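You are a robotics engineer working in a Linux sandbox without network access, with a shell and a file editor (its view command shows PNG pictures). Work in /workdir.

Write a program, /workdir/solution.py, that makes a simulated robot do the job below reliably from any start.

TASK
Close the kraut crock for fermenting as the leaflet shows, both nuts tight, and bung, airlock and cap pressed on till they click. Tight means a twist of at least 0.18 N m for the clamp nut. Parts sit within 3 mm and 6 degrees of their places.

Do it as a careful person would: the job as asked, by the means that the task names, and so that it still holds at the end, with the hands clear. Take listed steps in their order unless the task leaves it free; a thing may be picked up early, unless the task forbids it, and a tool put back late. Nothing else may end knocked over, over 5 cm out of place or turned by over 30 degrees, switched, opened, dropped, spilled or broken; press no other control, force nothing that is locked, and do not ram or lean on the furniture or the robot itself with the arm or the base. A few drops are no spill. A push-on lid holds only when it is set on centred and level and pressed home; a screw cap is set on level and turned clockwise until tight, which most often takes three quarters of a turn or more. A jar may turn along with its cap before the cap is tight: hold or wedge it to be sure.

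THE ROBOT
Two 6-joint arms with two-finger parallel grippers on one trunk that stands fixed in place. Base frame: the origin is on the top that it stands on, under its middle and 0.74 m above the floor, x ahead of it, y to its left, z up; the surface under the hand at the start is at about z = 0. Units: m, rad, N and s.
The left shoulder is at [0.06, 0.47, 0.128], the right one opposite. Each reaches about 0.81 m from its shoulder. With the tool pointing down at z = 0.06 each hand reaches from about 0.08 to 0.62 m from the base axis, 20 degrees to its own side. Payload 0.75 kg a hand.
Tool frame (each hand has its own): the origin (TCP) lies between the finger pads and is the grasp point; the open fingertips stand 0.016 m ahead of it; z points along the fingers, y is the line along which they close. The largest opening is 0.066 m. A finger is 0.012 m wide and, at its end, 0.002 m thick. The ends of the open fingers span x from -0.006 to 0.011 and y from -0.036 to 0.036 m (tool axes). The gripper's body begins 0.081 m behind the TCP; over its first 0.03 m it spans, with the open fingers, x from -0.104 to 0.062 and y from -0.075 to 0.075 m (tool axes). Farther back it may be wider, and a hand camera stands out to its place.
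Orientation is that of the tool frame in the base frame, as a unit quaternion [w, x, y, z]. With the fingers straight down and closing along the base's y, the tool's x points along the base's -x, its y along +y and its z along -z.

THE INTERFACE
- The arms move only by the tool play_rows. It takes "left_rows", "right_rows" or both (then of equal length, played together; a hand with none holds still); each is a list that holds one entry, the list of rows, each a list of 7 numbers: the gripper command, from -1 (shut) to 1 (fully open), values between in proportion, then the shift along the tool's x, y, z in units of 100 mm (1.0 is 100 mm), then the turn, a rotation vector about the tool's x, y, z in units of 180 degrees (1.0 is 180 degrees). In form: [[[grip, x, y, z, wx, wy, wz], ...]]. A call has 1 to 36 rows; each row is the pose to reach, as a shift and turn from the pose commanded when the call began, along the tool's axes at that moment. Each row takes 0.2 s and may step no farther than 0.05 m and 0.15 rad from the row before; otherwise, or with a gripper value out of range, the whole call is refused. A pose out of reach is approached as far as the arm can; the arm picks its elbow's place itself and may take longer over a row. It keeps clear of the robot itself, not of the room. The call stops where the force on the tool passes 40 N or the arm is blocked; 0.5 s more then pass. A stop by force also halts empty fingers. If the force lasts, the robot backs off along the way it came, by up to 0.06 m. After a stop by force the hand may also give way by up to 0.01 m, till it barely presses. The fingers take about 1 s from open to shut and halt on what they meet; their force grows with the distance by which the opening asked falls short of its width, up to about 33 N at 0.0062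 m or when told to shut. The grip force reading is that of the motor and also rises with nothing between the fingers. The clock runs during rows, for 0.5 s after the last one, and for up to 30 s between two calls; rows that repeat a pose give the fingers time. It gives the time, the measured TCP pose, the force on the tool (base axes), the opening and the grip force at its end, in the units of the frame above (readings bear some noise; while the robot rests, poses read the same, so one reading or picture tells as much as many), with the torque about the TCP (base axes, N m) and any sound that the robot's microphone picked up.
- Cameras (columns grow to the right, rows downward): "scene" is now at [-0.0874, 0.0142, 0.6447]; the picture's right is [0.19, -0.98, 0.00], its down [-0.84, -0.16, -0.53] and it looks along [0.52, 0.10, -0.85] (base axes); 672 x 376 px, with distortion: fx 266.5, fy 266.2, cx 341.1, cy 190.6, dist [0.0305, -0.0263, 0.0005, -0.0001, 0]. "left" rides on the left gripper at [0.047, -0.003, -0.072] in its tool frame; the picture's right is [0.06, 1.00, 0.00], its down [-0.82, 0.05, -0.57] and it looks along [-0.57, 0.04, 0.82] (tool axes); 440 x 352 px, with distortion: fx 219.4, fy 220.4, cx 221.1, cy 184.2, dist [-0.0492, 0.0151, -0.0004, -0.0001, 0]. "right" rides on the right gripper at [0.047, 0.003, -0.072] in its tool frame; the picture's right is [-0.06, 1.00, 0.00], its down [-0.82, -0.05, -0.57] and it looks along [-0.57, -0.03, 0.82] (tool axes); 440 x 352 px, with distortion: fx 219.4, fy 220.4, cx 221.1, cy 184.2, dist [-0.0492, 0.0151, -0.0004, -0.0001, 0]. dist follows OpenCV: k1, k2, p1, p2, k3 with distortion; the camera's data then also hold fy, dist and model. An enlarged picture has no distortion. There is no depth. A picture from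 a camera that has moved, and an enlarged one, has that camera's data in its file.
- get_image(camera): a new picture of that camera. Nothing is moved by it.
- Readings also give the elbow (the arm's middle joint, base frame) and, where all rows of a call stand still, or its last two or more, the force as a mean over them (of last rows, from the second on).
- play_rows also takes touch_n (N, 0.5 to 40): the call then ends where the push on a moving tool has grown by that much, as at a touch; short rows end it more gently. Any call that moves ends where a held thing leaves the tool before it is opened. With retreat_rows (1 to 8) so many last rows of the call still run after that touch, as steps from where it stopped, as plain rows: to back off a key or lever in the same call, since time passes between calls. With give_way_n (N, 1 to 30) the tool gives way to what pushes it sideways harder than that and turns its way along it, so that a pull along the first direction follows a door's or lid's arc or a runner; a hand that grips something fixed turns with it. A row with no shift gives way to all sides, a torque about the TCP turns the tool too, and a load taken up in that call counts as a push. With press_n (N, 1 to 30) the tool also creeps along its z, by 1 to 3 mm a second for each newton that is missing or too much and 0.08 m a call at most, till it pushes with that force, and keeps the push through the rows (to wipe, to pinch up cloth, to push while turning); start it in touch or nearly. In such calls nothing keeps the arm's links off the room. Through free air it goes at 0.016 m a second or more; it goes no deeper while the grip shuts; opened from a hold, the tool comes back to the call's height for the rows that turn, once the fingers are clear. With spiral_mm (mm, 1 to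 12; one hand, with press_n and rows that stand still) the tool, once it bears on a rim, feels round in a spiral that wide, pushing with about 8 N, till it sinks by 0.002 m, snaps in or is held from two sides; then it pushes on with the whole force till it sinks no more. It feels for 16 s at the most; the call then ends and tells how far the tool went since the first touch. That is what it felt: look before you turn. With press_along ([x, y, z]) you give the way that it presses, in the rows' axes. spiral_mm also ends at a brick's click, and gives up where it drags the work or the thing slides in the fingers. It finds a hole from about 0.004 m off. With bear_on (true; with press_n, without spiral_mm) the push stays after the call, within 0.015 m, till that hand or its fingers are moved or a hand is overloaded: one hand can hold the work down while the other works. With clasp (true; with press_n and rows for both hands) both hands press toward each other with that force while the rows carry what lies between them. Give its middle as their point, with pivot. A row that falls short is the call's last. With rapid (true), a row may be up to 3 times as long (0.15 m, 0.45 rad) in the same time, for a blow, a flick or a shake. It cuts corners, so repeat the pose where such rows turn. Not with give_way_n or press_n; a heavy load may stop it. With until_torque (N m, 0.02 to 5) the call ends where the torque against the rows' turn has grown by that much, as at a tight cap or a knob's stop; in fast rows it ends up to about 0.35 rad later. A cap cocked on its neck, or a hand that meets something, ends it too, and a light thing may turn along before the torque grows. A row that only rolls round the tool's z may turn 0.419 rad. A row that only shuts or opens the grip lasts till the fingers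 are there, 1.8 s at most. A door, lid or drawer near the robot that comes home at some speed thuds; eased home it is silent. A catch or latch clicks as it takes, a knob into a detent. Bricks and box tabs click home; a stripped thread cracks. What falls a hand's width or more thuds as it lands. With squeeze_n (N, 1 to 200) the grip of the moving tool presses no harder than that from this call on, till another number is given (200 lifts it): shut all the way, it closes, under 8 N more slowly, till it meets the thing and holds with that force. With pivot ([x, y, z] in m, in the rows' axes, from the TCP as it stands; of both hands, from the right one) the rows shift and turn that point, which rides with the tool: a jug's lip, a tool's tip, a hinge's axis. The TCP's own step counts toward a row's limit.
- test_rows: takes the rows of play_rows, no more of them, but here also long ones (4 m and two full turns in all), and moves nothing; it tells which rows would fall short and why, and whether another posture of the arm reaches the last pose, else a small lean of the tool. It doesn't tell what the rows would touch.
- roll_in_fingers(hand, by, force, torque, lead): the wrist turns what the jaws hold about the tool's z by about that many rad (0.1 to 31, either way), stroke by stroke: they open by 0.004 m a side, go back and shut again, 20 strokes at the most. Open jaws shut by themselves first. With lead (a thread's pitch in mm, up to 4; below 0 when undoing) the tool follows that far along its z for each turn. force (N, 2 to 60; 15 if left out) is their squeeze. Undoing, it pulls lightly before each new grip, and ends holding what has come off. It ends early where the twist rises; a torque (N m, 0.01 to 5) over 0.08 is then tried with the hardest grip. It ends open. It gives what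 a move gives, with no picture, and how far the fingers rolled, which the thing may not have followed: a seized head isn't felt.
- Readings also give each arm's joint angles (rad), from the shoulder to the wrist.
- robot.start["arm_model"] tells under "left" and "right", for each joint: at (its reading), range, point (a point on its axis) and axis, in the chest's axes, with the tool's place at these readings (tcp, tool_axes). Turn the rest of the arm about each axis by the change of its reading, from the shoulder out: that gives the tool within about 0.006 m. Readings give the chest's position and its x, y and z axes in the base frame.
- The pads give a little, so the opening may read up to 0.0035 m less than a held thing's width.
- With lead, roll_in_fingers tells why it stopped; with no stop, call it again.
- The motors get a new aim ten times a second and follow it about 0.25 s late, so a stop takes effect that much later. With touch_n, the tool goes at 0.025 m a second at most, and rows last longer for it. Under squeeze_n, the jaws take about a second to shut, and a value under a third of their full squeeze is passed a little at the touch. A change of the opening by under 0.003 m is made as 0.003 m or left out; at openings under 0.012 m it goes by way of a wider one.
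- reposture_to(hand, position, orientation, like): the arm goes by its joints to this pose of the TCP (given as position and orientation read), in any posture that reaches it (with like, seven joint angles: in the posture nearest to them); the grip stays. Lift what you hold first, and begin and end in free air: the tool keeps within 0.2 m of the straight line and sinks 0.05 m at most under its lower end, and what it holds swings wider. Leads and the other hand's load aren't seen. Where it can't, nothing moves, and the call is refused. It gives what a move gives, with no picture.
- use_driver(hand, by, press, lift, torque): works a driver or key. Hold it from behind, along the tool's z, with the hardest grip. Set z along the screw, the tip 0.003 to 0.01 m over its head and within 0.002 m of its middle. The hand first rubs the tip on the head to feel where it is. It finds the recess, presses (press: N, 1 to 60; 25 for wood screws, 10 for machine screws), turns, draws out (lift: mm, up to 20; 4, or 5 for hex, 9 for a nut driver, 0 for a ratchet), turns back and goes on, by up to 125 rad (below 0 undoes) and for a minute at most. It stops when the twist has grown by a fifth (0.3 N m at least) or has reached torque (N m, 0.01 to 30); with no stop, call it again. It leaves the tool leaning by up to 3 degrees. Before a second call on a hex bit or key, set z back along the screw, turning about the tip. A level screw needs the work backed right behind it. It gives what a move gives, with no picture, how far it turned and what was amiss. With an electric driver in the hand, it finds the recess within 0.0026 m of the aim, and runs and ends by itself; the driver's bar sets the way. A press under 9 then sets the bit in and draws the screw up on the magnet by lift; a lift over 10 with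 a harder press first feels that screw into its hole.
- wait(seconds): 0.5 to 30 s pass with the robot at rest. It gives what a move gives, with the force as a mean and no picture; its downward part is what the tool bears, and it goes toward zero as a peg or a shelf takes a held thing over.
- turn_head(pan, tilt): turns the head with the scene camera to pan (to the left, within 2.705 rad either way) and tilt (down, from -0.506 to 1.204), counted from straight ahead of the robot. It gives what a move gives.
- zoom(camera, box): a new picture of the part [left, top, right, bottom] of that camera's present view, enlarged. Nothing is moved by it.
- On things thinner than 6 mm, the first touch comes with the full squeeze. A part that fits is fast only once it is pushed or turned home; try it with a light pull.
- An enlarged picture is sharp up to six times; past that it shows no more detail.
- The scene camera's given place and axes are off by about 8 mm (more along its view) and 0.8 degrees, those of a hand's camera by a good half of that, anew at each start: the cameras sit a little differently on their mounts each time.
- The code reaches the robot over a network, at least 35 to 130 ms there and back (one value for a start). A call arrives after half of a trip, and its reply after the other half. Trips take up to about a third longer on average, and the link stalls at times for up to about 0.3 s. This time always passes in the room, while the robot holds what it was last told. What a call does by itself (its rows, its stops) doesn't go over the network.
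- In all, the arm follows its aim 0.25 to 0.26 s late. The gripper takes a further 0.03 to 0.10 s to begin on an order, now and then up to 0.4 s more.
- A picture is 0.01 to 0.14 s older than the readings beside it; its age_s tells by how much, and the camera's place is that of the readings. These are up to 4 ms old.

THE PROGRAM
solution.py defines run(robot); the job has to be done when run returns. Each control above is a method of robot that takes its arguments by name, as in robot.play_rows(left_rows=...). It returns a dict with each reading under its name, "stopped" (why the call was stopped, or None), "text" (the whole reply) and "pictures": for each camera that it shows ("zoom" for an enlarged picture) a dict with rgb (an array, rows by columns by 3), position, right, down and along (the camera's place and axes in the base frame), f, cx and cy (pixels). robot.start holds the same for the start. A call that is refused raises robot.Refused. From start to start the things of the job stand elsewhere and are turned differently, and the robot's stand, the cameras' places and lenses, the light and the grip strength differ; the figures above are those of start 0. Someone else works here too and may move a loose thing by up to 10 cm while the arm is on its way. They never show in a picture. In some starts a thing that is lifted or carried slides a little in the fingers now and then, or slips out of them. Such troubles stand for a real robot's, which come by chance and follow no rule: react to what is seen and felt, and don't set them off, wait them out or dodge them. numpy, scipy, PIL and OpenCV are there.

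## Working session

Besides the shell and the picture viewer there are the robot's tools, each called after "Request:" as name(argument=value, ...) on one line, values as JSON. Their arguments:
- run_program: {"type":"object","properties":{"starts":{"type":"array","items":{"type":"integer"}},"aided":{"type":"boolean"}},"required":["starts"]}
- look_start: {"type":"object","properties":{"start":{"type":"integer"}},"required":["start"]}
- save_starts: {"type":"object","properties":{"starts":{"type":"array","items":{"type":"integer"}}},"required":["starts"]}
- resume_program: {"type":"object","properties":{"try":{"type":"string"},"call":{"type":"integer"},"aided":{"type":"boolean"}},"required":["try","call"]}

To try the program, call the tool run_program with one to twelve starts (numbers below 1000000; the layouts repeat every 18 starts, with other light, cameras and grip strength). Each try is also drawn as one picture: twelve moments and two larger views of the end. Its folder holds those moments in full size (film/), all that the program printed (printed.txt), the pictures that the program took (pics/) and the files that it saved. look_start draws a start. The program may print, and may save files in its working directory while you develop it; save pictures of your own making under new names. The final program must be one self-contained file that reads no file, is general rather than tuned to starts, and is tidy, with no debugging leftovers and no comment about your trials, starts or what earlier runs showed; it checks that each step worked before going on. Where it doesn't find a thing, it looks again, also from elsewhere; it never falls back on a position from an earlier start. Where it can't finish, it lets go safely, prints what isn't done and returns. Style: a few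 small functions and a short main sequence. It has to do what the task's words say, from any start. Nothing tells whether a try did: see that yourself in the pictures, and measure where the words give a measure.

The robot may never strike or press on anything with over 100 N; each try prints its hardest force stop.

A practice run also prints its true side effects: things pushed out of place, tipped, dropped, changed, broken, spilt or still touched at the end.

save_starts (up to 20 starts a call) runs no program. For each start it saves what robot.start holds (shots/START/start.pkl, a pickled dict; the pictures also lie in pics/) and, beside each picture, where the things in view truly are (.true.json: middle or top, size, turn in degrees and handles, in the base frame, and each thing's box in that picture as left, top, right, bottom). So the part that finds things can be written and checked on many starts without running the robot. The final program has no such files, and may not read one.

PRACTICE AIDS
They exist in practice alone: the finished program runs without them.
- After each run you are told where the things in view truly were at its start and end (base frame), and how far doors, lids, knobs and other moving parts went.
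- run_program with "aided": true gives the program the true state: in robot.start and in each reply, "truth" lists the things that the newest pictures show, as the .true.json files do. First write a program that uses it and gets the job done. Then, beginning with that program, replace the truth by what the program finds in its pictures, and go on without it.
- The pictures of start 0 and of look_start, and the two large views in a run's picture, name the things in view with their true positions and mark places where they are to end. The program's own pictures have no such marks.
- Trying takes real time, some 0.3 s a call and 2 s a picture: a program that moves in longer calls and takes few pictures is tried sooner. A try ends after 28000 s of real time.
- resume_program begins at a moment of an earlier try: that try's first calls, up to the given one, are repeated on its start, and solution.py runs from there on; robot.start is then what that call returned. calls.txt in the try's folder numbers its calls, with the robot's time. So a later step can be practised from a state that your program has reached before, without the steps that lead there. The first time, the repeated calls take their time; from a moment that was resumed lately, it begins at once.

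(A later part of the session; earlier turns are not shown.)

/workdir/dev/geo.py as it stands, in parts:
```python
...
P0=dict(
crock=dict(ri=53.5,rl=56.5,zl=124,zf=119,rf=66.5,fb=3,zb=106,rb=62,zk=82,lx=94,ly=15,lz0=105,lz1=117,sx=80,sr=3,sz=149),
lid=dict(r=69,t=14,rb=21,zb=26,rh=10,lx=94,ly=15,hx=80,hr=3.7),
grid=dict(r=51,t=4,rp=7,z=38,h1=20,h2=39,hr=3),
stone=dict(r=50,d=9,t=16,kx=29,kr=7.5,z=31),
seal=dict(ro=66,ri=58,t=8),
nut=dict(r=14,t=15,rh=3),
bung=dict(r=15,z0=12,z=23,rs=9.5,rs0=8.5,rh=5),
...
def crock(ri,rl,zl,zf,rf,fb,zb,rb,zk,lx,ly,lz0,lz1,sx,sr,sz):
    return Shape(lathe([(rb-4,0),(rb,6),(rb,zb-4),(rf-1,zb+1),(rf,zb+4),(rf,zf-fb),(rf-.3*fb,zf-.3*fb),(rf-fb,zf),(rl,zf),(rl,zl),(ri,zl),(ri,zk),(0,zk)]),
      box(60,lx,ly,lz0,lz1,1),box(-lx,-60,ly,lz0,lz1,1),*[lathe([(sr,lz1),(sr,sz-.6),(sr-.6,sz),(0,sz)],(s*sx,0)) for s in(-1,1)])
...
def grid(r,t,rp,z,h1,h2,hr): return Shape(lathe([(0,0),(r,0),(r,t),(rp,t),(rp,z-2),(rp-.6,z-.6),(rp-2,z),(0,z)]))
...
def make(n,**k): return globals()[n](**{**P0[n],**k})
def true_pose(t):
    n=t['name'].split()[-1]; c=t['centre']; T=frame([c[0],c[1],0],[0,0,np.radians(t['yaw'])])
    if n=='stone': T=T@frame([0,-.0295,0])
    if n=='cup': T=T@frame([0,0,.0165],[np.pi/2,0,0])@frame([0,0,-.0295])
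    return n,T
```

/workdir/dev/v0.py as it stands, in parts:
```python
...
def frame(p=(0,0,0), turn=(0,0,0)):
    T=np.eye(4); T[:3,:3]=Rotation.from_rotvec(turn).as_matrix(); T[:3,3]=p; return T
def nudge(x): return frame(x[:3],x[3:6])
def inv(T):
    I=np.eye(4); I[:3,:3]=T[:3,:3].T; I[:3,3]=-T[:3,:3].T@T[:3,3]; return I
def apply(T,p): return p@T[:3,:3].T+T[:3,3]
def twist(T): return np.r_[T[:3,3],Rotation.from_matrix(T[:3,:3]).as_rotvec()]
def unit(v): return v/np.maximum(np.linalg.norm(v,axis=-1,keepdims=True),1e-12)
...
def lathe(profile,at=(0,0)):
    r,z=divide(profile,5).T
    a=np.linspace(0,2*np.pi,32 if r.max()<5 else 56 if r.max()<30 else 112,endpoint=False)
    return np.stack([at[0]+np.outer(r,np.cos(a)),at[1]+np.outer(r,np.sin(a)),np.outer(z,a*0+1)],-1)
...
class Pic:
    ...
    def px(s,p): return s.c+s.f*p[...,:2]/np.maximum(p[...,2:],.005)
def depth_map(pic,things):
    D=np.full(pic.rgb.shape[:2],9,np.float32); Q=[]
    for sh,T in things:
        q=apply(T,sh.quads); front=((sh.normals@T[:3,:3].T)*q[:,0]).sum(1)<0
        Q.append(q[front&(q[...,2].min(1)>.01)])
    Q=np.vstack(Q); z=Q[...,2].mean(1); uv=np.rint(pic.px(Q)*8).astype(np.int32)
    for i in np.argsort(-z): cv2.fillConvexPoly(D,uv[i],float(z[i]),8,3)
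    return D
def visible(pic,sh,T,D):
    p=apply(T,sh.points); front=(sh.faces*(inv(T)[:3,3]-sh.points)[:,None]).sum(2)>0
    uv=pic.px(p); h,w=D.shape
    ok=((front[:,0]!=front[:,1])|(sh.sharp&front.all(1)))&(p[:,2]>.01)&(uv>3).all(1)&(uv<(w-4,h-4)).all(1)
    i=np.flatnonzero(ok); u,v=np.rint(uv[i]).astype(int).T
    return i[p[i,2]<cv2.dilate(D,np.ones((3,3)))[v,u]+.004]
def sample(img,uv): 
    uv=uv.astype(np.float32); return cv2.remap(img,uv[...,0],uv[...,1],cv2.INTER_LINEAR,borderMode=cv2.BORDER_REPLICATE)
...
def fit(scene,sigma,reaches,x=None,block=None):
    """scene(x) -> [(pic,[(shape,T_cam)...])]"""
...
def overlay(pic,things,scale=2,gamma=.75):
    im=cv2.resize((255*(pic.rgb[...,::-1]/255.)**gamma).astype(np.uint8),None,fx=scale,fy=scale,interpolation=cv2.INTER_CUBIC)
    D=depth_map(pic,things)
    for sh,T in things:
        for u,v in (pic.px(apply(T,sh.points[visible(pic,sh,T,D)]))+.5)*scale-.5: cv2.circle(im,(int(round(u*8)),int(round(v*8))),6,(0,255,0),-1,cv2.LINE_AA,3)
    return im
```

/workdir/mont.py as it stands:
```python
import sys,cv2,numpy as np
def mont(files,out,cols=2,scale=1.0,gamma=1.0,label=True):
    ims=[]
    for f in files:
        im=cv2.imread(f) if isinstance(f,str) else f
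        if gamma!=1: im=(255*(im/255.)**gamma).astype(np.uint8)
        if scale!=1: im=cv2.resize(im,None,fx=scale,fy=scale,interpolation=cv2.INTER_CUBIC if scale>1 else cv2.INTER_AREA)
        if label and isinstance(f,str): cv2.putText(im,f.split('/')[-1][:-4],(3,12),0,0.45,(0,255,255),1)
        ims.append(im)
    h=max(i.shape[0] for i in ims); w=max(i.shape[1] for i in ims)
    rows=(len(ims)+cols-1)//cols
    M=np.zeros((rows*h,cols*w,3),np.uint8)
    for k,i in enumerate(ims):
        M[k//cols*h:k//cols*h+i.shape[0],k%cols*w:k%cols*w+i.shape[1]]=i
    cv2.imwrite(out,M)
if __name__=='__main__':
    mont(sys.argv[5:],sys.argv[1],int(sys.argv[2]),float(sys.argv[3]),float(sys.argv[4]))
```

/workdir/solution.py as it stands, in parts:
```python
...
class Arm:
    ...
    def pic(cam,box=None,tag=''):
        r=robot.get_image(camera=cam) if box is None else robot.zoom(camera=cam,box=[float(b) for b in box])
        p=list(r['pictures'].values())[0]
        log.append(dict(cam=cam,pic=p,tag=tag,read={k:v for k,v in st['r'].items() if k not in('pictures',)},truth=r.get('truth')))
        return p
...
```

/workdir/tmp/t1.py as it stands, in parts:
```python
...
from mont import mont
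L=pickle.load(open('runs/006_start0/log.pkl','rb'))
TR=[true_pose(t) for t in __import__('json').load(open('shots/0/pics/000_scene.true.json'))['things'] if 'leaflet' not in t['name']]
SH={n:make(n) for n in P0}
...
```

View /workdir/tmp/a.png

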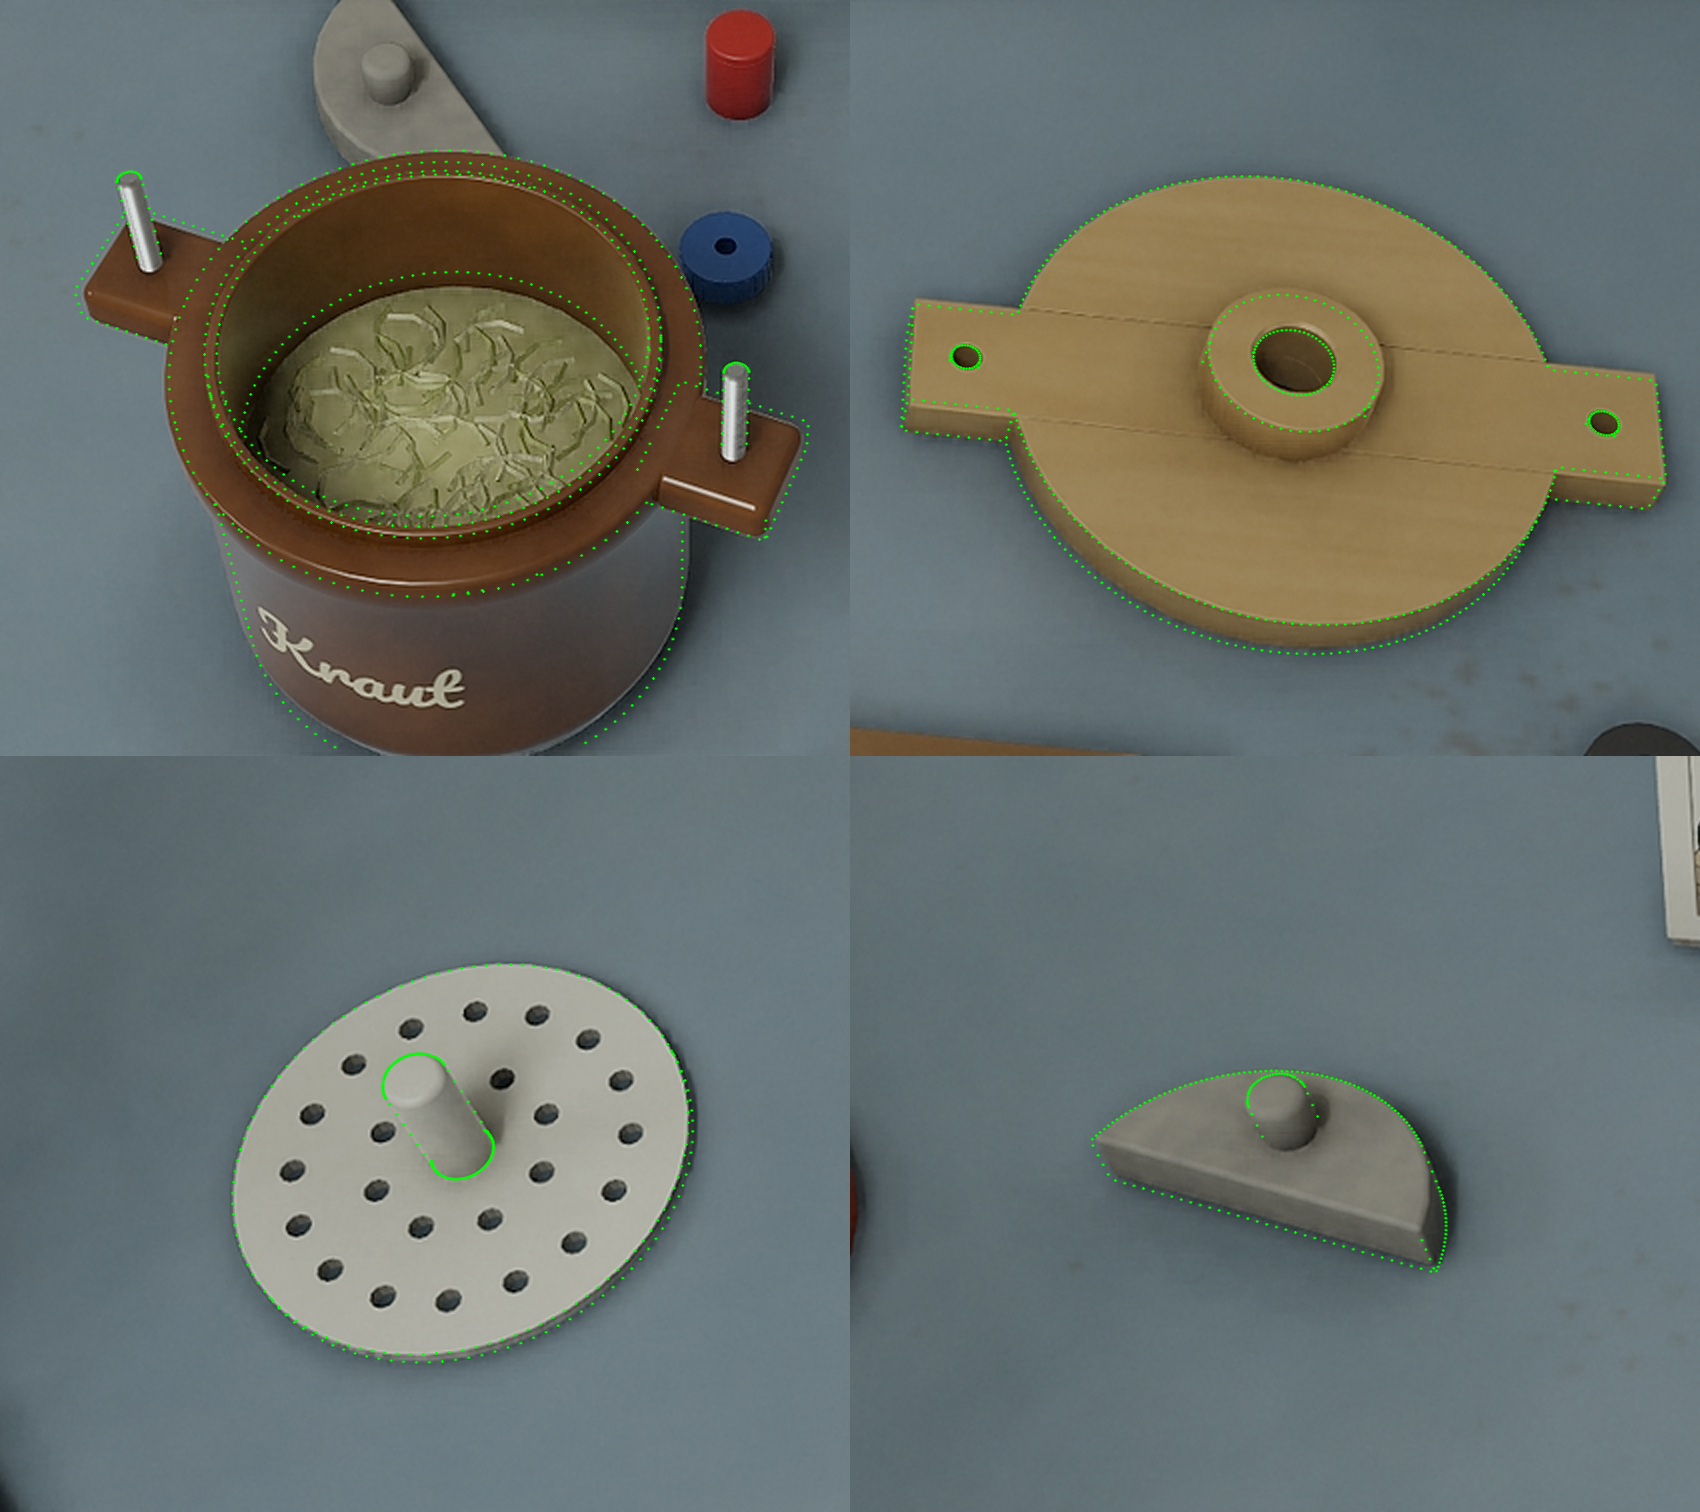

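View /workdir/tmp/b.png

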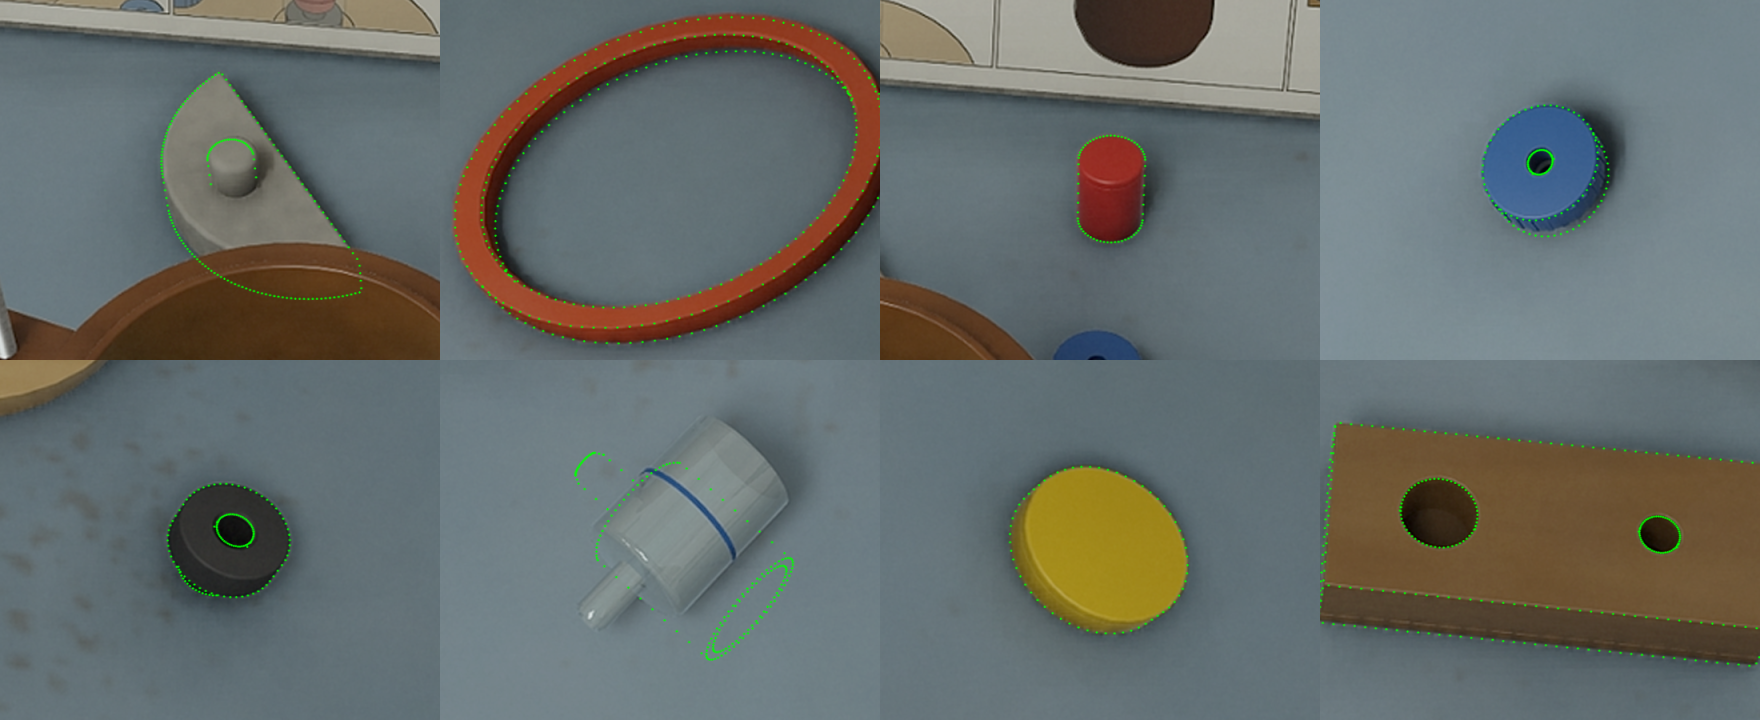

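```bash
cd /workdir; python3 - <<'E'
import re
s=open('dev/geo.py').read()
s=s.replace("frame([0,0,.0165],[np.pi/2,0,0])","frame([0,0,.0165],[0,np.pi/2,0])")
s=s.replace("zk=82,lx=94,ly=15,lz0=105,lz1=117","zk=77,lx=94,ly=13,lz0=105,lz1=116").replace("r=69,t=14,rb=21","r=69,t=12.5,rb=21").replace("nut=dict(r=14,t=15","nut=dict(r=14,t=14").replace("ri=58,t=8","ri=57,t=8")
s=s.replace("lathe([(rb-4,0),(rb,6),(rb,zb-4),","lathe([(rb-7,0),(rb,16),(rb,zb-14),(rb-2,zb-4),")
s+='''
def undist(p):
    if 'dist' not in p: return p
    K=np.array([[p['f'],0,p['cx']],[0,p['fy'],p['cy']],[0,0,1]]); K2=K.copy(); K2[1,1]=p['f']
    return {**p,'rgb':cv2.undistort(p['rgb'],K,np.array(p['dist']),None,K2)}
def tool_of(r,side):
    q=r[side+'_orientation']; T=np.eye(4); T[:3,:3]=Rotation.from_quat([*q[1:],q[0]]).as_matrix(); T[:3,3]=r[side+'_position']; return T
def dark(pic):
    m=(pic.lab[...,0]<24)&(np.hypot(pic.lab[...,1],pic.lab[...,2])<9)
    m=cv2.morphologyEx(m.astype(np.uint8),cv2.MORPH_OPEN,np.ones((5,5)))
    n,lab,st,_=cv2.connectedComponentsWithStats(m)
    keep=st[:,4]>3000; keep[0]=False
    return cv2.dilate(keep[lab].astype(np.uint8),np.ones((9,9)))>0
'''
open('dev/geo.py','w').write(s)
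E
cat > tmp/t2.py <<'E'
import sys; sys.path[:0]=['dev','.']
from geo import *; import pickle,time,json
from mont import mont
np.set_printoptions(suppress=True,linewidth=200)
TR=[true_pose(t) for t in json.load(open('shots/0/pics/000_scene.true.json'))['things'] if 'leaflet' not in t['name']]
SH={n:make(n) for n in P0}
L=pickle.load(open('runs/005_start0/log.pkl','rb'))[1:29]
L=[l for i,l in enumerate(L) if i not in(13,14,22,23)]
L+=[l for l in pickle.load(open('runs/004_start0/log.pkl','rb'))[1::3]]
L+=[l for l in pickle.load(open('runs/006_start0/log.pkl','rb'))[28::2]]
out=[];ims=[]
for l in L:
    p=Pic(undist(l['pic'])); B=dark(p); tool=tool_of(l['read'],l['cam'])
    M=inv(tool)@p.T
    # coarse: chamfer search over rotation
    g=np.sqrt((cv2.Sobel(p.lab,-1,1,0)**2+cv2.Sobel(p.lab,-1,0,1)**2).sum(2)); g=np.minimum(g,60); g[B]=0
    g=cv2.GaussianBlur(g,(0,0),1.5)-cv2.GaussianBlur(g,(0,0),8)
    th=[(SH[n],inv(p.T)@T) for n,T in TR]; D=depth_map(p,th)
    P=np.vstack([apply(T,s.points[visible(p,s,T,D)]) for s,T in th]); P=apply(M,P)[::3]
    rng=np.random.default_rng(0); best=[]
    X=rng.normal(size=(4000,6))*([.004]*3+[.045]*3)
    for rep in range(4):
        sc=np.array([sample(g,p.px(apply(inv(nudge(x)@M),P))[None]).mean() for x in X]); X=X[np.argsort(-sc)[:40]]
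        if rep<3: X=np.vstack([X,np.repeat(X,25,0)+rng.normal(size=(1000,6))*np.array([.002]*3+[.012]*3)*.6**rep])
    scene=lambda x:[(p,[(SH[n],inv(tool@nudge(x)@M)@T) for n,T in TR])]
    x,info=fit(scene,[.01]*3+[.08]*3,[6,4,3,2,2],X[0],block=lambda p:B)
    R=tool[:3,:3]
    print(l['cam'][0],l.get('tag','')[:5].ljust(5),np.round(l['read'][l['cam']+'_joint angles'],2),'tool',np.round(x[:3]*1e3,1),np.round(np.degrees(x[3:]),1),'base',np.round(R@x[:3]*1e3,1),np.round(np.degrees(R@x[3:]),1),round(info['good'],2))
    out.append((l,tool@nudge(x)@M,info)); ims.append(overlay(*scene(x)[0],scale=1))
pickle.dump(out,open('tmp/hand.pkl','wb'))
mont(ims,'tmp/a.png',7,.6)
E
python3 tmp/t2.py
```

```text
l crock [ 0.93  0.37  0.    1.04 -0.02  2.19  0.04] tool [ 0.7  2.8 -6. ] [-3.4  1.   0.4] base [3.3 0.1 5.8] [ 2.6 -1.5 -1.8] 0.73
l crock [1.08 0.11 0.   1.44 0.   1.59 0.9 ] tool [-2.7  3.7 -3.8] [-3.3 -1.8  2.3] base [3.3 3.1 3.8] [ 3.  -2.4 -2.3] 0.55
l crock [ 0.68 -0.1   0.    1.8   0.31  1.25 -1.07] tool [ 1.4  2.5 -3.3] [-0.1  3.2  3.2] base [2.7 2.2 2.6] [ 3.  -1.6 -3. ] 0.59
l grid  [ 0.66 -0.07  0.    2.1  -0.    1.6   0.  ] tool [-1.6  6.3 -8. ] [-4.   2.3  1.7] base [8.  1.8 6.3] [ 3.6  0.2 -3.4] 0.72
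l grid  [ 0.8  -0.43  0.    2.47  0.    1.1   0.93] tool [-4.7  4.7 -4.3] [-3.  -1.7  3.7] base [4.  5.3 4.3] [ 3.2 -1.2 -3.7] 0.73
l grid  [ 0.1  -0.56  0.    2.66  0.41  0.97 -1.48] tool [ 3.8 -0.7 -2.2] [1.2 1.6 4. ] base [-1.5  4.1  0.7] [ 1.6  0.  -4.2] 0.49
l stone [ 0.21  0.52  0.    1.29 -0.    1.83  0.  ] tool [-2.1  0.1 -5.4] [-5.2  2.3  0.4] base [ 4.3 -0.9  3.7] [ 4.7  1.3 -2.9] 0.54
l stone [ 0.28  0.17  0.    1.85 -0.    1.12  0.87] tool [-0.   3.  -8.2] [-2.8 -0.7  4.2] base [-1.7  2.5  8.2] [ 2.8  1.  -4.2] 0.83
l stone [-0.04  0.04  0.    2.12  0.4   0.81 -1.21] tool [ 1.9 -3.9 -5.3] [-0.4  2.7  4.3] base [-5.3  0.5  4.3] [ 3.3  0.2 -3.9] 0.8
l seal  [-0.26  0.37  0.    1.57 -0.    1.7   0.  ] tool [ 2.9  2.9 -3.7] [-2.1  0.6 -1.3] base [-1.5  2.6  4.7] [2.2 1.3 0.1] 0.47
l seal  [-0.17  0.04  0.    2.08 -0.01  1.02  0.91] tool [-1.6 -0.5 -4.4] [-3.  -1.  -0.2] base [1.2 1.1 4.4] [2.4 2.2 0.2] 0.7
l seal  [-0.59 -0.07  0.    2.33  0.45  0.75 -1.34] tool [-1.5 -3.5 -2.4] [0.8 2.6 4.4] base [-0.9 -3.4  2.8] [ 1.8  2.  -4.4] 0.72
l nut   [ 1.34 -0.26  0.    1.87 -0.1   1.89  0.03] tool [-0.3  8.9 -6.1] [-3.6  1.   1.3] base [ 8.6 -0.2  6.5] [ 2.  -2.5 -2.4] 0.56
r lid   [ 0.79  0.67  0.    0.93  0.    2.03 -0.  ] tool [-4.1  2.4  1.1] [ 2.2  0.4 -4.6] base [ 0.4  3.9 -2.9] [-0.1  0.4  5.1] 0.73
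r lid   [ 0.69  0.24  0.    1.68  0.    1.22 -0.9 ] tool [-2.9  0.2  2. ] [ 0.9  1.1 -5.9] base [-0.2  3.  -1.9] [-1.1 -1.   5.9] 0.64
r lid   [ 1.07  0.09  0.    2.   -0.38  0.87  1.2 ] tool [-5.2  4.6  0.2] [ 0.2 -0.8 -5.8] base [4.5 5.  1.7] [-2.2 -1.1  5.4] 0.7
r bung  [ 0.86  0.29  0.    1.77  0.    1.59 -0.01] tool [-3.  -0.3  2.1] [ 1.9 -0.5 -5.1] base [ 1.2  1.  -3.3] [0.9 0.2 5.4] 0.65
r bung  [ 0.8  -0.02  0.    2.19  0.    0.96 -0.86] tool [-2.7  0.7  2.7] [ 1.2  0.7 -6.1] base [-0.9  2.6 -2.7] [-0.6 -1.3  6.1] 0.75
r bung  [ 1.13 -0.16  0.    2.4  -0.44  0.74  1.28] tool [-4.5  4.2  1.3] [ 0.1 -1.1 -6.5] base [3.9 4.9 0.3] [-2.1 -1.5  6.1] 0.7
r cup   [ 1.34  0.7   0.    0.56 -0.04  2.18  0.24] tool [-3.3  0.2  0.1] [ 1.  -0.3 -4.5] base [ 1.3  2.8 -1. ] [0.  0.3 4.6] 0.6
r cap   [ 1.12 -0.02  0.    2.25 -0.    1.42  0.  ] tool [-3.2  1.   3.5] [-0.  -1.1  0.6] base [-0.4  1.5 -4.6] [ 0.9 -0.8 -0.5] 0.56
r cap   [ 1.02 -0.37  0.    2.6   0.    0.91 -0.9 ] tool [-2.1  2.4  3.2] [0.6 0.5 0. ] base [-2.9  1.2 -3.2] [-0.3 -0.7 -0. ] 0.37
r cap   [ 1.34 -0.56  0.    2.74 -0.22  0.77  0.56] tool [-4.9  1.5  2.1] [ 0.6 -0.8 -6.2] base [ 2.1  5.  -1. ] [-0.9 -1.9  5.9] 0.73
r holde [ 1.16  0.64  0.    1.08  0.    1.92 -0.  ] tool [-2.7  0.7  0.6] [ 1.5 -0.  -5. ] base [ 0.2  2.1 -1.9] [0.4 1.  5.1] 0.69
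l       [ 0.91  0.36  0.    1.01 -0.    1.78  0.91] tool [-1.6  3.1 -4. ] [-3.2 -1.7  1.8] base [1.6 3.1 4. ] [ 3.2 -1.7 -1.8] 0.69
l       [0.9  0.32 0.   1.23 0.01 1.6  0.9 ] tool [-2.4  3.9 -3.8] [-3.2 -1.6  2.3] base [2.5 3.8 3.8] [ 3.2 -1.6 -2.4] 0.66
l       [0.92 0.1  0.   1.53 0.   1.51 2.49] tool [-2.2 -0.7 -4.4] [ 1.4 -2.8  2.5] base [0.7 2.2 4.4] [ 2.8 -1.4 -2.5] 0.63
l       [0.96 0.11 0.   1.51 0.01 1.51 3.06] tool [-0.5 -2.2 -3.9] [ 2.3 -1.5  2.6] base [1.7 1.6 3.9] [ 2.5 -1.2 -2.5] 0.57
l       [ 1.03  0.39  0.    1.15 -0.    1.62 -0.54] tool [ 1.3  4.2 -3.6] [-2.3  2.5  2.2] base [4.2 1.2 3.6] [ 2.5 -2.3 -2.3] 0.74
l       [0.9  0.32 0.   1.22 0.   1.6  0.9 ] tool [-2.2  3.9 -3.7] [-3.2 -1.6  2.3] base [2.2 3.9 3.7] [ 3.2 -1.6 -2.3] 0.68
r bung  [ 1.05 -0.25  0.    2.64 -0.75  0.34  1.1 ] tool [-5.3  4.7  1.7] [-0.2 -0.4 -6.3] base [1.7 7.  1.3] [-2.3 -2.   5.5] 0.61
r lid   [ 1.   -0.    0.    2.38 -0.77  0.37  1.16] tool [-5.4  5.4  2.1] [-0.1 -0.5 -6.2] base [2.4 7.5 1. ] [-2.5 -1.9  5.4] 0.66
l cup   [ 1.34 -0.43  0.    2.06 -0.14  1.06  0.34] tool [-2.9  5.9 -6.4] [-3.   0.6  4. ] base [5.  3.2 7. ] [ 2.7 -3.6 -2.2] 0.67
l grid  [ 1.24 -0.89  0.    2.91 -0.57  0.81  1.19] tool [-8.6  3.3 -3.1] [-2.  -1.6  4.4] base [6.5 1.  7.1] [ 3.1 -3.  -2.6] 0.89
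l stone [ 0.08 -0.06  0.    2.45  0.66  0.28 -0.92] tool [ 3.4 -7.4 -3.3] [-0.3  0.   4.5] base [-7.2 -5.   1.1] [ 2.4 -1.  -3.7] 0.89
```

```bash
cd /workdir; cat > dev/kin0.py <<'E'
from v0 import *
class Kin:
    def __init__(s,start,side):
        m=start['arm_model'][side]; k=[0,1,3,4,5,6]
        s.at=np.array(m['at'])[k]; s.axis=unit(np.array(m['axis'])[k]); s.point=np.array(m['point'])[k]+start['chest position']; s.range=np.array(m['range'])[k]
        s.home=np.eye(4); s.home[:3,:3]=Rotation.from_matrix(np.array(m['tool_axes']).T).as_matrix(); s.home[:3,3]=np.array(m['tcp'])+start['chest position']
    def fk(s,q,full=False):
        T=np.eye(4); A=[];P=[]
        for a,p,d in zip(s.axis,s.point,q-s.at):
            A.append(T[:3,:3]@a);P.append(apply(T,p))
            S=frame(turn=a*d); S[:3,3]=p-S[:3,:3]@p; T=T@S
        T=T@s.home
        return (T,np.array(A),np.array(P)) if full else T
    def jac(s,q):
        T,A,P=s.fk(q,True); return T,np.vstack([np.cross(A,T[:3,3]-P).T,A.T])
    def ik(s,G,q):
        q=q.copy()
        for _ in range(5):
            T,J=s.jac(q); e=np.r_[G[:3,3]-T[:3,3],Rotation.from_matrix(G[:3,:3]@T[:3,:3].T).as_rotvec()]
            q+=np.linalg.solve(J.T@J+1e-8*np.eye(6),J.T@e)
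        return q
def q_of(r,side): return np.array(r[side+'_joint angles'])[[0,1,3,4,5,6]]
E
cat > tmp/t3.py <<'E'
import sys; sys.path[:0]=['dev','.']
from geo import *; from kin0 import *; import pickle
from scipy.optimize import least_squares
np.set_printoptions(suppress=True,linewidth=200)
st=pickle.load(open('shots/0/start.pkl','rb')); H=pickle.load(open('tmp/hand.pkl','rb'))
for side in('left','right'):
    K=Kin(st,side); T,A,P=K.fk(np.zeros(6),True); print(np.round(P,4),np.round(A,3),np.round(T,4))
    D=[(q_of(l['read'],side),tool_of(l['read'],side),Pic(l['pic']).T,C,l) for l,C,i in H if l['cam']==side and l.get('tag') not in('seal','cap')]
    print('fk',np.round(np.abs([twist(inv(K.fk(q))@t) for q,t,*_ in D]).max(0)*1e3,2))
    M=np.mean([twist(inv(t)@c) for q,t,c,*_ in D],0); print('mount',M); M=nudge(M)
    def res(x,mode):
        R=[]
        for q,t,c,C,l in D:
            tool=c@inv(M); q=K.ik(tool,q); T,A,P=K.fk(q,True)
            lever=np.cross(np.array([.3*(P[1]+P[2])/2,]).sum(0)*0+T[:3,3]-P,[0,0,-1]); g=(lever*A).sum(1)
            dq=x[:6]+(x[12:18]*g if mode>0 else 0)
            Tt=K.fk(q+dq)
            if mode>1: Tt=nudge(x[18:24])@Tt
            e=twist(inv(Tt@nudge(x[6:12]))@C@inv(M)); R.append(e*([1e3]*3+[57.3*4]*3))
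        return np.r_[np.ravel(R),x[6:9]/.004,x[9:12]/.008,x[:6]/.2,x[12:18]/.3,x[18:]/.02]
    for mode in(0,1,2):
        s=least_squares(res,np.zeros(24),args=(mode,),loss='soft_l1'); r=s.fun[:6*len(D)].reshape(-1,6)
        print(side,mode,np.round(np.degrees(s.x[:6]),2),np.round(s.x[6:9]*1e3,1),np.round(np.degrees(s.x[9:12]),2),np.round(np.degrees(s.x[12:18]),1),np.round(s.x[18:],4),'rms',np.round(r.std(0)/[1,1,1,4,4,4],2))
E
python3 tmp/t3.py
```

```text
[[0.0599 0.4699 0.0799]
 [0.0599 0.4699 0.1279]
 [0.1195 0.4699 0.428 ]
 [0.1195 0.4699 0.628 ]
 [0.1195 0.4699 0.7279]
 [0.1195 0.4699 0.8326]] [[ 0.  0. -1.]
 [-0.  1.  0.]
 [-0.  1. -0.]
 [ 0. -0. -1.]
 [-0.  1. -0.]
 [-0.  0. -1.]] [[ 1.      0.0006 -0.0007  0.1195]
 [-0.0006  1.     -0.      0.4699]
 [ 0.0007  0.      1.      0.9276]
 [ 0.      0.      0.      1.    ]]
fk [0.65 0.8  0.55 2.12 2.39 1.96]
mount [ 0.04725968 -0.0025757  -0.07022901 -0.49060278 -0.46034347  1.45948951]
left 0 [ 1.04  0.68 -0.61 -3.03  1.14 -1.33] [-0.7  1.4 -5.7] [-0.45  0.02  0.  ] [0. 0. 0. 0. 0. 0.] [0. 0. 0. 0. 0. 0.] rms [1.16 1.45 1.83 0.4  0.57 0.32]
left 1 [ 1.04  0.9  -0.78 -3.05  1.07 -1.34] [-0.5  1.4 -5.7] [-0.43  0.06  0.  ] [ 0.  -0.6  0.7 -5.  -0.9  0. ] [0. 0. 0. 0. 0. 0.] rms [1.06 1.46 1.77 0.39 0.55 0.31]
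left 2 [ 0.86 -0.32  0.49 -2.97  1.22 -1.46] [-0.2  1.6 -7.5] [-0.4   0.05  0.  ] [-0.   0.3 -1.9 -4.9 -0.2  0. ] [ 0.0014 -0.0024 -0.0055  0.005   0.0011 -0.001 ] rms [1.08 0.81 1.24 0.37 0.54 0.3 ]
[[ 0.0599 -0.4701  0.0799]
 [ 0.0599 -0.4701  0.1279]
 [ 0.1195 -0.4701  0.4279]
 [ 0.1195 -0.4701  0.6279]
 [ 0.1195 -0.4702  0.7279]
 [ 0.1194 -0.4701  0.8327]] [[ 0.  0.  1.]
 [ 0.  1.  0.]
 [ 0.  1.  0.]
 [ 0. -0.  1.]
 [ 0.  1. -0.]
 [ 0.  0.  1.]] [[ 1.     -0.0008 -0.0008  0.1194]
 [ 0.0008  1.      0.     -0.4701]
 [ 0.0008 -0.      1.      0.9276]
 [ 0.      0.      0.      1.    ]]
fk [0.81 0.38 0.64 2.23 1.86 2.26]
mount [ 0.04699372  0.00353838 -0.07190989 -0.47048734 -0.49882878  1.5738679 ]
right 0 [ 0.5  -0.13 -0.1  -1.35 -0.13 -4.78] [-3.1  1.7  2.8] [ 0.14  0.23 -0.01] [0. 0. 0. 0. 0. 0.] [0. 0. 0. 0. 0. 0.] rms [0.51 0.7  0.66 0.25 0.23 0.17]
right 1 [ 0.47  0.15 -0.14 -1.4  -0.13 -4.83] [-3.6  1.8  2.4] [ 0.16  0.11 -0.01] [-0.  -0.6  0.2  4.7 -1.8  0. ] [0. 0. 0. 0. 0. 0.] rms [0.52 0.63 0.54 0.25 0.26 0.16]
right 2 [ 0.72 -1.88  1.08 -1.56  0.05 -4.47] [-2.3  1.6  2.5] [ 0.32  0.03 -0.01] [ 0.   1.3 -2.8 -2.   2.3  0. ] [ 0.0004  0.0009 -0.0038 -0.0093  0.0148  0.0004] rms [0.36 0.22 0.4  0.15 0.22 0.15]
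```

```bash
cd /workdir; cat > tmp/t4.py <<'E'
import sys; sys.path[:0]=['dev','.']
from geo import *; import pickle,time,json,functools
from mont import mont
np.set_printoptions(suppress=True,linewidth=200)
TR=[true_pose(t) for t in json.load(open('shots/0/pics/000_scene.true.json'))['things'] if 'leaflet' not in t['name']]
H=pickle.load(open('tmp/hand.pkl','rb')); C=pickle.load(open('tmp/C.pkl','rb'))
L6=pickle.load(open('runs/006_start0/log.pkl','rb')); L4=pickle.load(open('runs/004_start0/log.pkl','rb'))
V=[(Pic(undist(l['pic'])),c,l.get('tag','crock')) for l,c,i in H]
V+=[(Pic(l['pic']),C,l['tag'].rstrip('2')+'S') for l in L6[1:14]]
for l in L4[2::3]+L6[29::2]:
    for l2,c,i in H:
        if np.allclose(l2['pic']['position'],l['pic']['position'],atol=1e-3): V.append((Pic(l['pic']),c,l.get('tag','crock')))
free=dict(crock='ri rl zl zf fb zb rb zk ly lz0 lz1 sx sr',lid='t rb zb rh ly hx hr',grid='t rp',stone='t kx kr',seal='ri t',nut='r t rh',bung='z0 rs rs0 rh',cup='r z0 rs ri',holder='r1 r2',bell='r z',cap='r z')
ims=[]
for n in sys.argv[1:]:
    keys=free[n].split(); S0=make(n); W=[]
    for p,c,tag in V:
        for m,T in TR:
            if m!=n: continue
            Tc=inv(c)@T; u=p.px(apply(Tc,S0.points)); ins=((u>0)&(u<p.rgb.shape[1::-1])).all(1).mean()
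            if Tc[2,3]>0 and ins>.4 and p.f/Tc[2,3]>1100 and (tag[-1]!='S' or tag[:-1]==n): W.append((p,Tc,dark(p) if tag[-1]!='S' and n!='bung' else np.zeros(p.rgb.shape[:2],bool)))
    @functools.lru_cache(64)
    def sh(v): return make(n,**{k:P0[n][k]+d for k,d in zip(keys,v)})
    B={id(p):b for p,_,b in W}; k=len(keys)
    scene=lambda x:[(p,[(sh(tuple(x[:k])),T@nudge(x[k+6*i:k+6*i+6]))]) for i,(p,T,b) in enumerate(W)]
    x,info=fit(scene,[1.5]*k+[.001,.001,.001,.006,.006,.01]*len(W),[4,3,3,2,2,1.5,1.5,1.5],block=lambda p:B[id(p)])
    print(n,len(W),round(info['good'],2),{key:round(P0[n][key]+float(d),2) for key,d in zip(keys,x)})
    o=sorted(scene(x),key=lambda s:-s[0].f/s[1][0][1][2,3])
    if n=='crock': ims=[overlay(*s,scale=2)[:700,-880:] if s[0].f<1000 else overlay(*s,scale=2)[:700,230:1110] for s in o[:1]+o[4:9]]; mont(ims,'tmp/a.png',3,.75)
E
python3 tmp/t4.py crock lid grid stone seal nut bung cup holder bell cap
```

```text
crock 4 0.53 {'ri': 53.31, 'rl': 55.77, 'zl': 123.37, 'zf': 118.75, 'fb': 3.17, 'zb': 105.96, 'rb': 61.27, 'zk': 76.16, 'ly': 14.52, 'lz0': 104.98, 'lz1': 115.32, 'sx': 79.89, 'sr': 2.96}
lid 10 0.86 {'t': 11.31, 'rb': 21.81, 'zb': 25.25, 'rh': 9.89, 'ly': 17.16, 'hx': 79.98, 'hr': 3.49}
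grid 7 0.8 {'t': 3.79, 'rp': 6.89}
stone 11 0.73 {'t': 15.87, 'kx': 28.19, 'kr': 7.42}
seal 4 0.65 {'ri': 57.39, 't': 6.93}
nut 6 0.81 {'r': 13.91, 't': 14.81, 'rh': 3.11}
bung 10 0.51 {'z0': 12.75, 'rs': 9.5, 'rs0': 8.2, 'rh': 5.07}
cup 3 0.41 {'r': 16.26, 'z0': 19.47, 'rs': 4.76, 'ri': 13.79}
holder 6 0.92 {'r1': 10.54, 'r2': 5.42}
bell 4 1.0 {'r': 10.6, 'z': 29.32}
cap 5 0.98 {'r': 19.95, 'z': 11.1}
```

```bash
cd /workdir; cat dev/v0.py > solution.py; grep -v '^from v0' dev/kin0.py >> solution.py; cat > dev/arm0.py <<'E'
import pickle
DOWN=frame(turn=(0,np.pi,0))
def pose(p,yaw=0,lean=0,az=None):
    az=yaw if az is None else az
    return frame(p,(0,0,az))@frame(turn=(0,-lean,0))@frame(turn=(0,0,yaw-az))@DOWN
def tool_of(r,side):
    q=r[side+'_orientation']; T=np.eye(4); T[:3,:3]=Rotation.from_quat([*q[1:],q[0]]).as_matrix(); T[:3,3]=r[side+'_position']; return T
LOG=[]
class Arm:
    def __init__(s,robot,side):
        s.robot,s.side,s.grip=robot,side,1; s.r=robot.start; s.cmd=tool_of(s.r,side); s.K=Kin(s.r,side)
    def go(s,G,hold=0,tag='',**kw):
        d=twist(inv(s.cmd)@G); n=max(1,int(np.ceil(max(np.linalg.norm(d[:3])/.04,np.linalg.norm(d[3:])/.14))))
        rows=[[s.grip,*map(float,np.r_[d[:3]*10,d[3:]/np.pi]*k/n)] for k in range(1,n+1)]
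        s.r=s.robot.play_rows(**{s.side+'_rows':[rows+rows[-1:]*hold]},**kw); s.cmd=G.copy(); s.log(tag)
    def log(s,tag,**k): LOG.append(dict(cam=s.side,tag=tag,cmd=s.cmd.copy(),read={k:v for k,v in s.r.items() if k not in('pictures','truth','arm_model')},**k))
    def wait(s,t=1,tag='wait'): s.r=s.robot.wait(seconds=t); s.log(tag)
    def pic(s,box=(0,0,440,352),tag='pic'): s.log(tag,pic=s.robot.zoom(camera=s.side,box=list(box))['pictures']['zoom'])
E
cat dev/arm0.py >> solution.py; cat >> solution.py <<'E'
def run(robot):
    L,R=Arm(robot,'left'),Arm(robot,'right')
    R.go(pose([.3,-.45,.25]))
    rng=np.random.default_rng(1)
    G=pose([.29,.13,.21],-.9,-.15); L.go(G); L.wait(); L.wait(3); L.pic()
    q0=L.K.ik(G,q_of(L.r,'left'))
    for j in range(6):
        for d in (.04,.02,.01,0,-.005,-.01,-.015,-.02,-.025,-.04,-.03,-.02,-.015,-.01,-.005,0,.005,.01,.015,.02,0):
            q=q0.copy(); q[j]+=d; L.go(L.K.fk(q),tag=f'j{j}',hold=1)
            L.pic(tag=f'p{j}') if abs(d) in(.04,.02,0) else None
        L.wait(2)
    for yaw,lean,d,dz in ((-.9,-.4,.0,.2),(-.9,0,-.03,.2),(-.9,.3,-.05,.19),(-2,0,-.04,.2),(.2,0,-.04,.2),(1.3,0,-.04,.2),(-.9,-.55,.0,.19),(-.9,.6,-.07,.18)):
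        L.go(pose([.299+d*np.cos(yaw),.114+d*np.sin(yaw),dz],yaw,lean),tag='big'); L.wait(); L.pic(tag='crock'); L.pic((70,0,370,240),tag='crock')
    pickle.dump(LOG,open('log.pkl','wb'))
E
```

```text
(no output)
```

Request:
run_program(starts=[0])

```text
start 0: the program ran to its end; ended at 192 s after 223 calls; force stops 0; side effects: none; picture: runs/007_start0/film.png
truly, at the start (base frame, m): kraut crock middle [0.299, 0.114, 0.075], turned -105.0 degrees; pressing grid middle [0.235, 0.333, 0.019], turned 171.0 degrees; weight stone middle [0.457, 0.386, 0.016], turned -103.0 degrees; weight stone middle [0.472, 0.165, 0.016], turned 37.0 degrees; rubber seal middle [0.405, 0.564, 0.004], turned 166.0 degrees; crock lid middle [0.376, -0.151, 0.013], turned -91.0 degrees; airlock bell middle [0.497, 0.054, 0.015], turned -60.0 degrees; clamp nut middle [0.069, 0.177, 0.008], turned -13.0 degrees; clamp nut middle [0.422, 0.051, 0.008], turned 4.0 degrees; rubber bung middle [0.267, -0.229, 0.012], turned -174.0 degrees; airlock cup middle [0.155, 0.061, 0.017], turned -36.0 degrees; dust cap middle [0.149, -0.288, 0.006], turned -39.0 degrees; airlock holder middle [0.235, -0.07, 0.012], turned -90.0 degrees; kraut crock leaflet middle [0.644, 0.1, 0.133], turned -90.0 degrees
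truly, at the end (base frame, m): kraut crock middle [0.299, 0.114, 0.075], turned -105.0 degrees; pressing grid middle [0.235, 0.333, 0.019], turned 171.0 degrees; weight stone middle [0.457, 0.386, 0.016], turned -103.0 degrees; weight stone middle [0.472, 0.165, 0.016], turned 37.0 degrees; rubber seal middle [0.405, 0.564, 0.004], turned 166.0 degrees; crock lid middle [0.376, -0.151, 0.013], turned -91.0 degrees; airlock bell middle [0.497, 0.054, 0.015], turned -60.0 degrees; clamp nut middle [0.069, 0.177, 0.008], turned -13.0 degrees; clamp nut middle [0.422, 0.051, 0.008], turned 4.0 degrees; rubber bung middle [0.267, -0.229, 0.012], turned -174.0 degrees; airlock cup middle [0.155, 0.061, 0.017], turned -36.0 degrees; dust cap middle [0.149, -0.288, 0.006], turned -39.0 degrees; airlock holder middle [0.235, -0.07, 0.012], turned -90.0 degrees; kraut crock leaflet middle [0.644, 0.1, 0.133], turned -90.0 degrees
```

```bash
cd /workdir; cat > tmp/t5.py <<'E'
import sys; sys.path[:0]=['dev','.']
from geo import *; from kin0 import *; import pickle
import matplotlib; matplotlib.use('Agg'); import matplotlib.pyplot as plt
np.set_printoptions(suppress=True,linewidth=200)
st=pickle.load(open('shots/0/start.pkl','rb')); K=Kin(st,'left')
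L=[l for l in pickle.load(open('runs/007_start0/log.pkl','rb')) if l['cam']=='left' and 'pic' not in l]
fig,ax=plt.subplots(2,6,figsize=(17,6))
E=[];TAU=[]
for l in L:
    q=q_of(l['read'],'left'); qc=K.ik(l['cmd'],q); T,J=K.jac(q); tau=J.T@np.r_[l['read']['left_force'],l['read']['left_moment']]
    l['q'],l['qc'],l['tau']=q,qc,tau
    if l['tag'] in('big','wait'): print(l['tag'],np.round((qc-q)*1e3),np.round(tau,2))
for j in range(6):
    S=[l for l in L if l['tag']==f'j{j}']; q0=S[3]['qc'][j]
    ax[0,j].plot([(l['qc'][j]-q0)*1e3 for l in S],[(l['q'][j]-q0)*1e3 for l in S],'.-'); ax[0,j].grid()
    ax[1,j].plot([(l['qc']-l['q'])[j]*1e3 for l in L],[l['tau'][j] for l in L],'.'); ax[1,j].grid()
plt.tight_layout(); plt.savefig('tmp/a.png',dpi=90)
E
rm -f tmp/a.png; python3 tmp/t5.py
```

```text
Traceback (most recent call last):
  File "/workdir/tmp/t5.py", line 3, in <module>
    import matplotlib; matplotlib.use('Agg'); import matplotlib.pyplot as plt
    ^^^^^^^^^^^^^^^^^
ModuleNotFoundError: No module named 'matplotlib'
```

View /workdir/tmp/a.png

```text
The path /workdir/tmp/a.png does not exist. Please provide a valid path.
```

```bash
cd /workdir; cat > plot.py <<'E'
import numpy as np,cv2
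def panel(series,w=300,h=260,line=True,title=''):
    im=np.full((h,w,3),255,np.uint8); X=np.concatenate([s[0] for s in series]); Y=np.concatenate([s[1] for s in series])
    f=lambda x,y:(int(10+(x-X.min())/(np.ptp(X)+1e-9)*(w-20)),int(h-10-(y-Y.min())/(np.ptp(Y)+1e-9)*(h-35)))
    cv2.line(im,f(X.min(),0),f(X.max(),0),(200,)*3); cv2.line(im,f(0,Y.min()),f(0,Y.max()),(200,)*3)
    for s,c in zip(series,[(200,0,0),(0,0,220),(0,150,0),(0,150,200)]*5):
        P=[f(x,y) for x,y in zip(*s)]
        for p in P: cv2.circle(im,p,2,c,-1)
        if line: cv2.polylines(im,[np.array(P)],False,c)
    cv2.putText(im,f'{title} x{X.min():.3g}..{X.max():.3g} y{Y.min():.3g}..{Y.max():.3g}',(2,14),0,.42,(0,0,0)); return im
E
python3 - <<'E'
s=open('tmp/t5.py').read()
s=s.replace("import matplotlib; matplotlib.use('Agg'); import matplotlib.pyplot as plt","from plot import panel; from mont import mont").replace("fig,ax=plt.subplots(2,6,figsize=(17,6))","A=[];B=[]")
s=s[:s.index("    ax[0,j]")]+"""    A.append(panel([([(l['qc'][j]-q0)*1e3 for l in S],[(l['q'][j]-q0)*1e3 for l in S])])); B.append(panel([([(l['qc']-l['q'])[j]*1e3 for l in L],[l['tau'][j] for l in L])],line=False))
mont(A+B,'tmp/a.png',6)
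"""
open('tmp/t5.py','w').write(s)
E
python3 tmp/t5.py
```

```text
wait [-1. 12. -8.  4.  0. -8.] [-0.31  1.13  4.8  -0.09  2.79  0.02]
wait [-1. 10. -5.  4.  0. -6.] [-0.24  0.69  3.43 -0.05  2.04  0.01]
wait [-5.  5. -5.  4.  2. -2.] [ 0.52 -0.09  0.35  0.28  0.37 -0.04]
wait [-1. -9. -0.  2. -2.  1.] [-0.07  0.58  0.07 -0.13 -0.53  0.01]
wait [-1. -5. -3.  4. -5. -1.] [-0.05  1.63  3.3   0.05  1.35 -0.03]
wait [-1. -3. -1.  2.  0. -1.] [-0.21 -0.27 -1.13 -0.01 -0.53 -0.05]
wait [-1. -3.  2.  4. -7. -1.] [ 0.14  0.71  0.62  0.13  0.38 -0.03]
wait [-1. -3.  2.  4. -4. -6.] [ 0.08 -0.59 -0.99  0.11 -0.47 -0.01]
big [ -3.  13. -15.   4.   7.  -2.] [ 0.37  1.72  5.2  -0.    3.36  0.04]
wait [-3.  7. -6.  2.  4. -2.] [ 0.34  1.33  5.02 -0.    3.37  0.03]
big [  1. -31.  16.   0. -16.  -3.] [-0.12 -0.44 -4.93  0.05 -3.2  -0.01]
wait [  1. -27.  10.   0. -12.  -3.] [-0.21 -0.49 -5.16 -0.05 -3.23  0.01]
big [  1. -22.  12.  -0. -13.   2.] [-0.49 -0.17 -4.83 -0.27 -2.93  0.  ]
wait [  1. -16.   3.   2.  -2.  -0.] [-0.09 -0.19 -4.64 -0.07 -2.74  0.02]
big [ -3.  16. -13.  -1.   3.  -4.] [0.47 1.4  5.65 0.3  3.14 0.03]
wait [ -3.  14. -11.  -1.   1.  -4.] [-0.16  1.31  5.07  0.05  2.77  0.08]
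big [ -2.  11. -10.   6.  -1.   2.] [-0.17  1.91  6.13  0.01  3.59 -0.03]
wait [-2. 11. -8.  6. -1.  0.] [-0.27  1.03  5.13 -0.05  3.31 -0.06]
big [-3. 11. -8.  4. -1.  5.] [-0.18  1.86  5.51 -0.02  3.49 -0.02]
wait [-3. 11. -8.  6. -1. -1.] [ 0.07  0.75  3.77  0.09  2.88 -0.07]
big [  16.   37.  -47.  -50.   54. -217.] [-0.13  1.34  3.83 -0.2   2.43 -0.01]
wait [  16.   37.  -46.  -48.   54. -217.] [ 0.17  0.85  3.28 -0.05  2.27  0.03]
big [-177.  -63.   28.  365.  -87. -556.] [ 0.44 -0.31 -4.48 -0.58 -2.2  -0.  ]
wait [-180.  -61.   22.  375.  -82. -562.] [ 0.51  0.29 -4.13 -0.45 -2.18  0.04]
```

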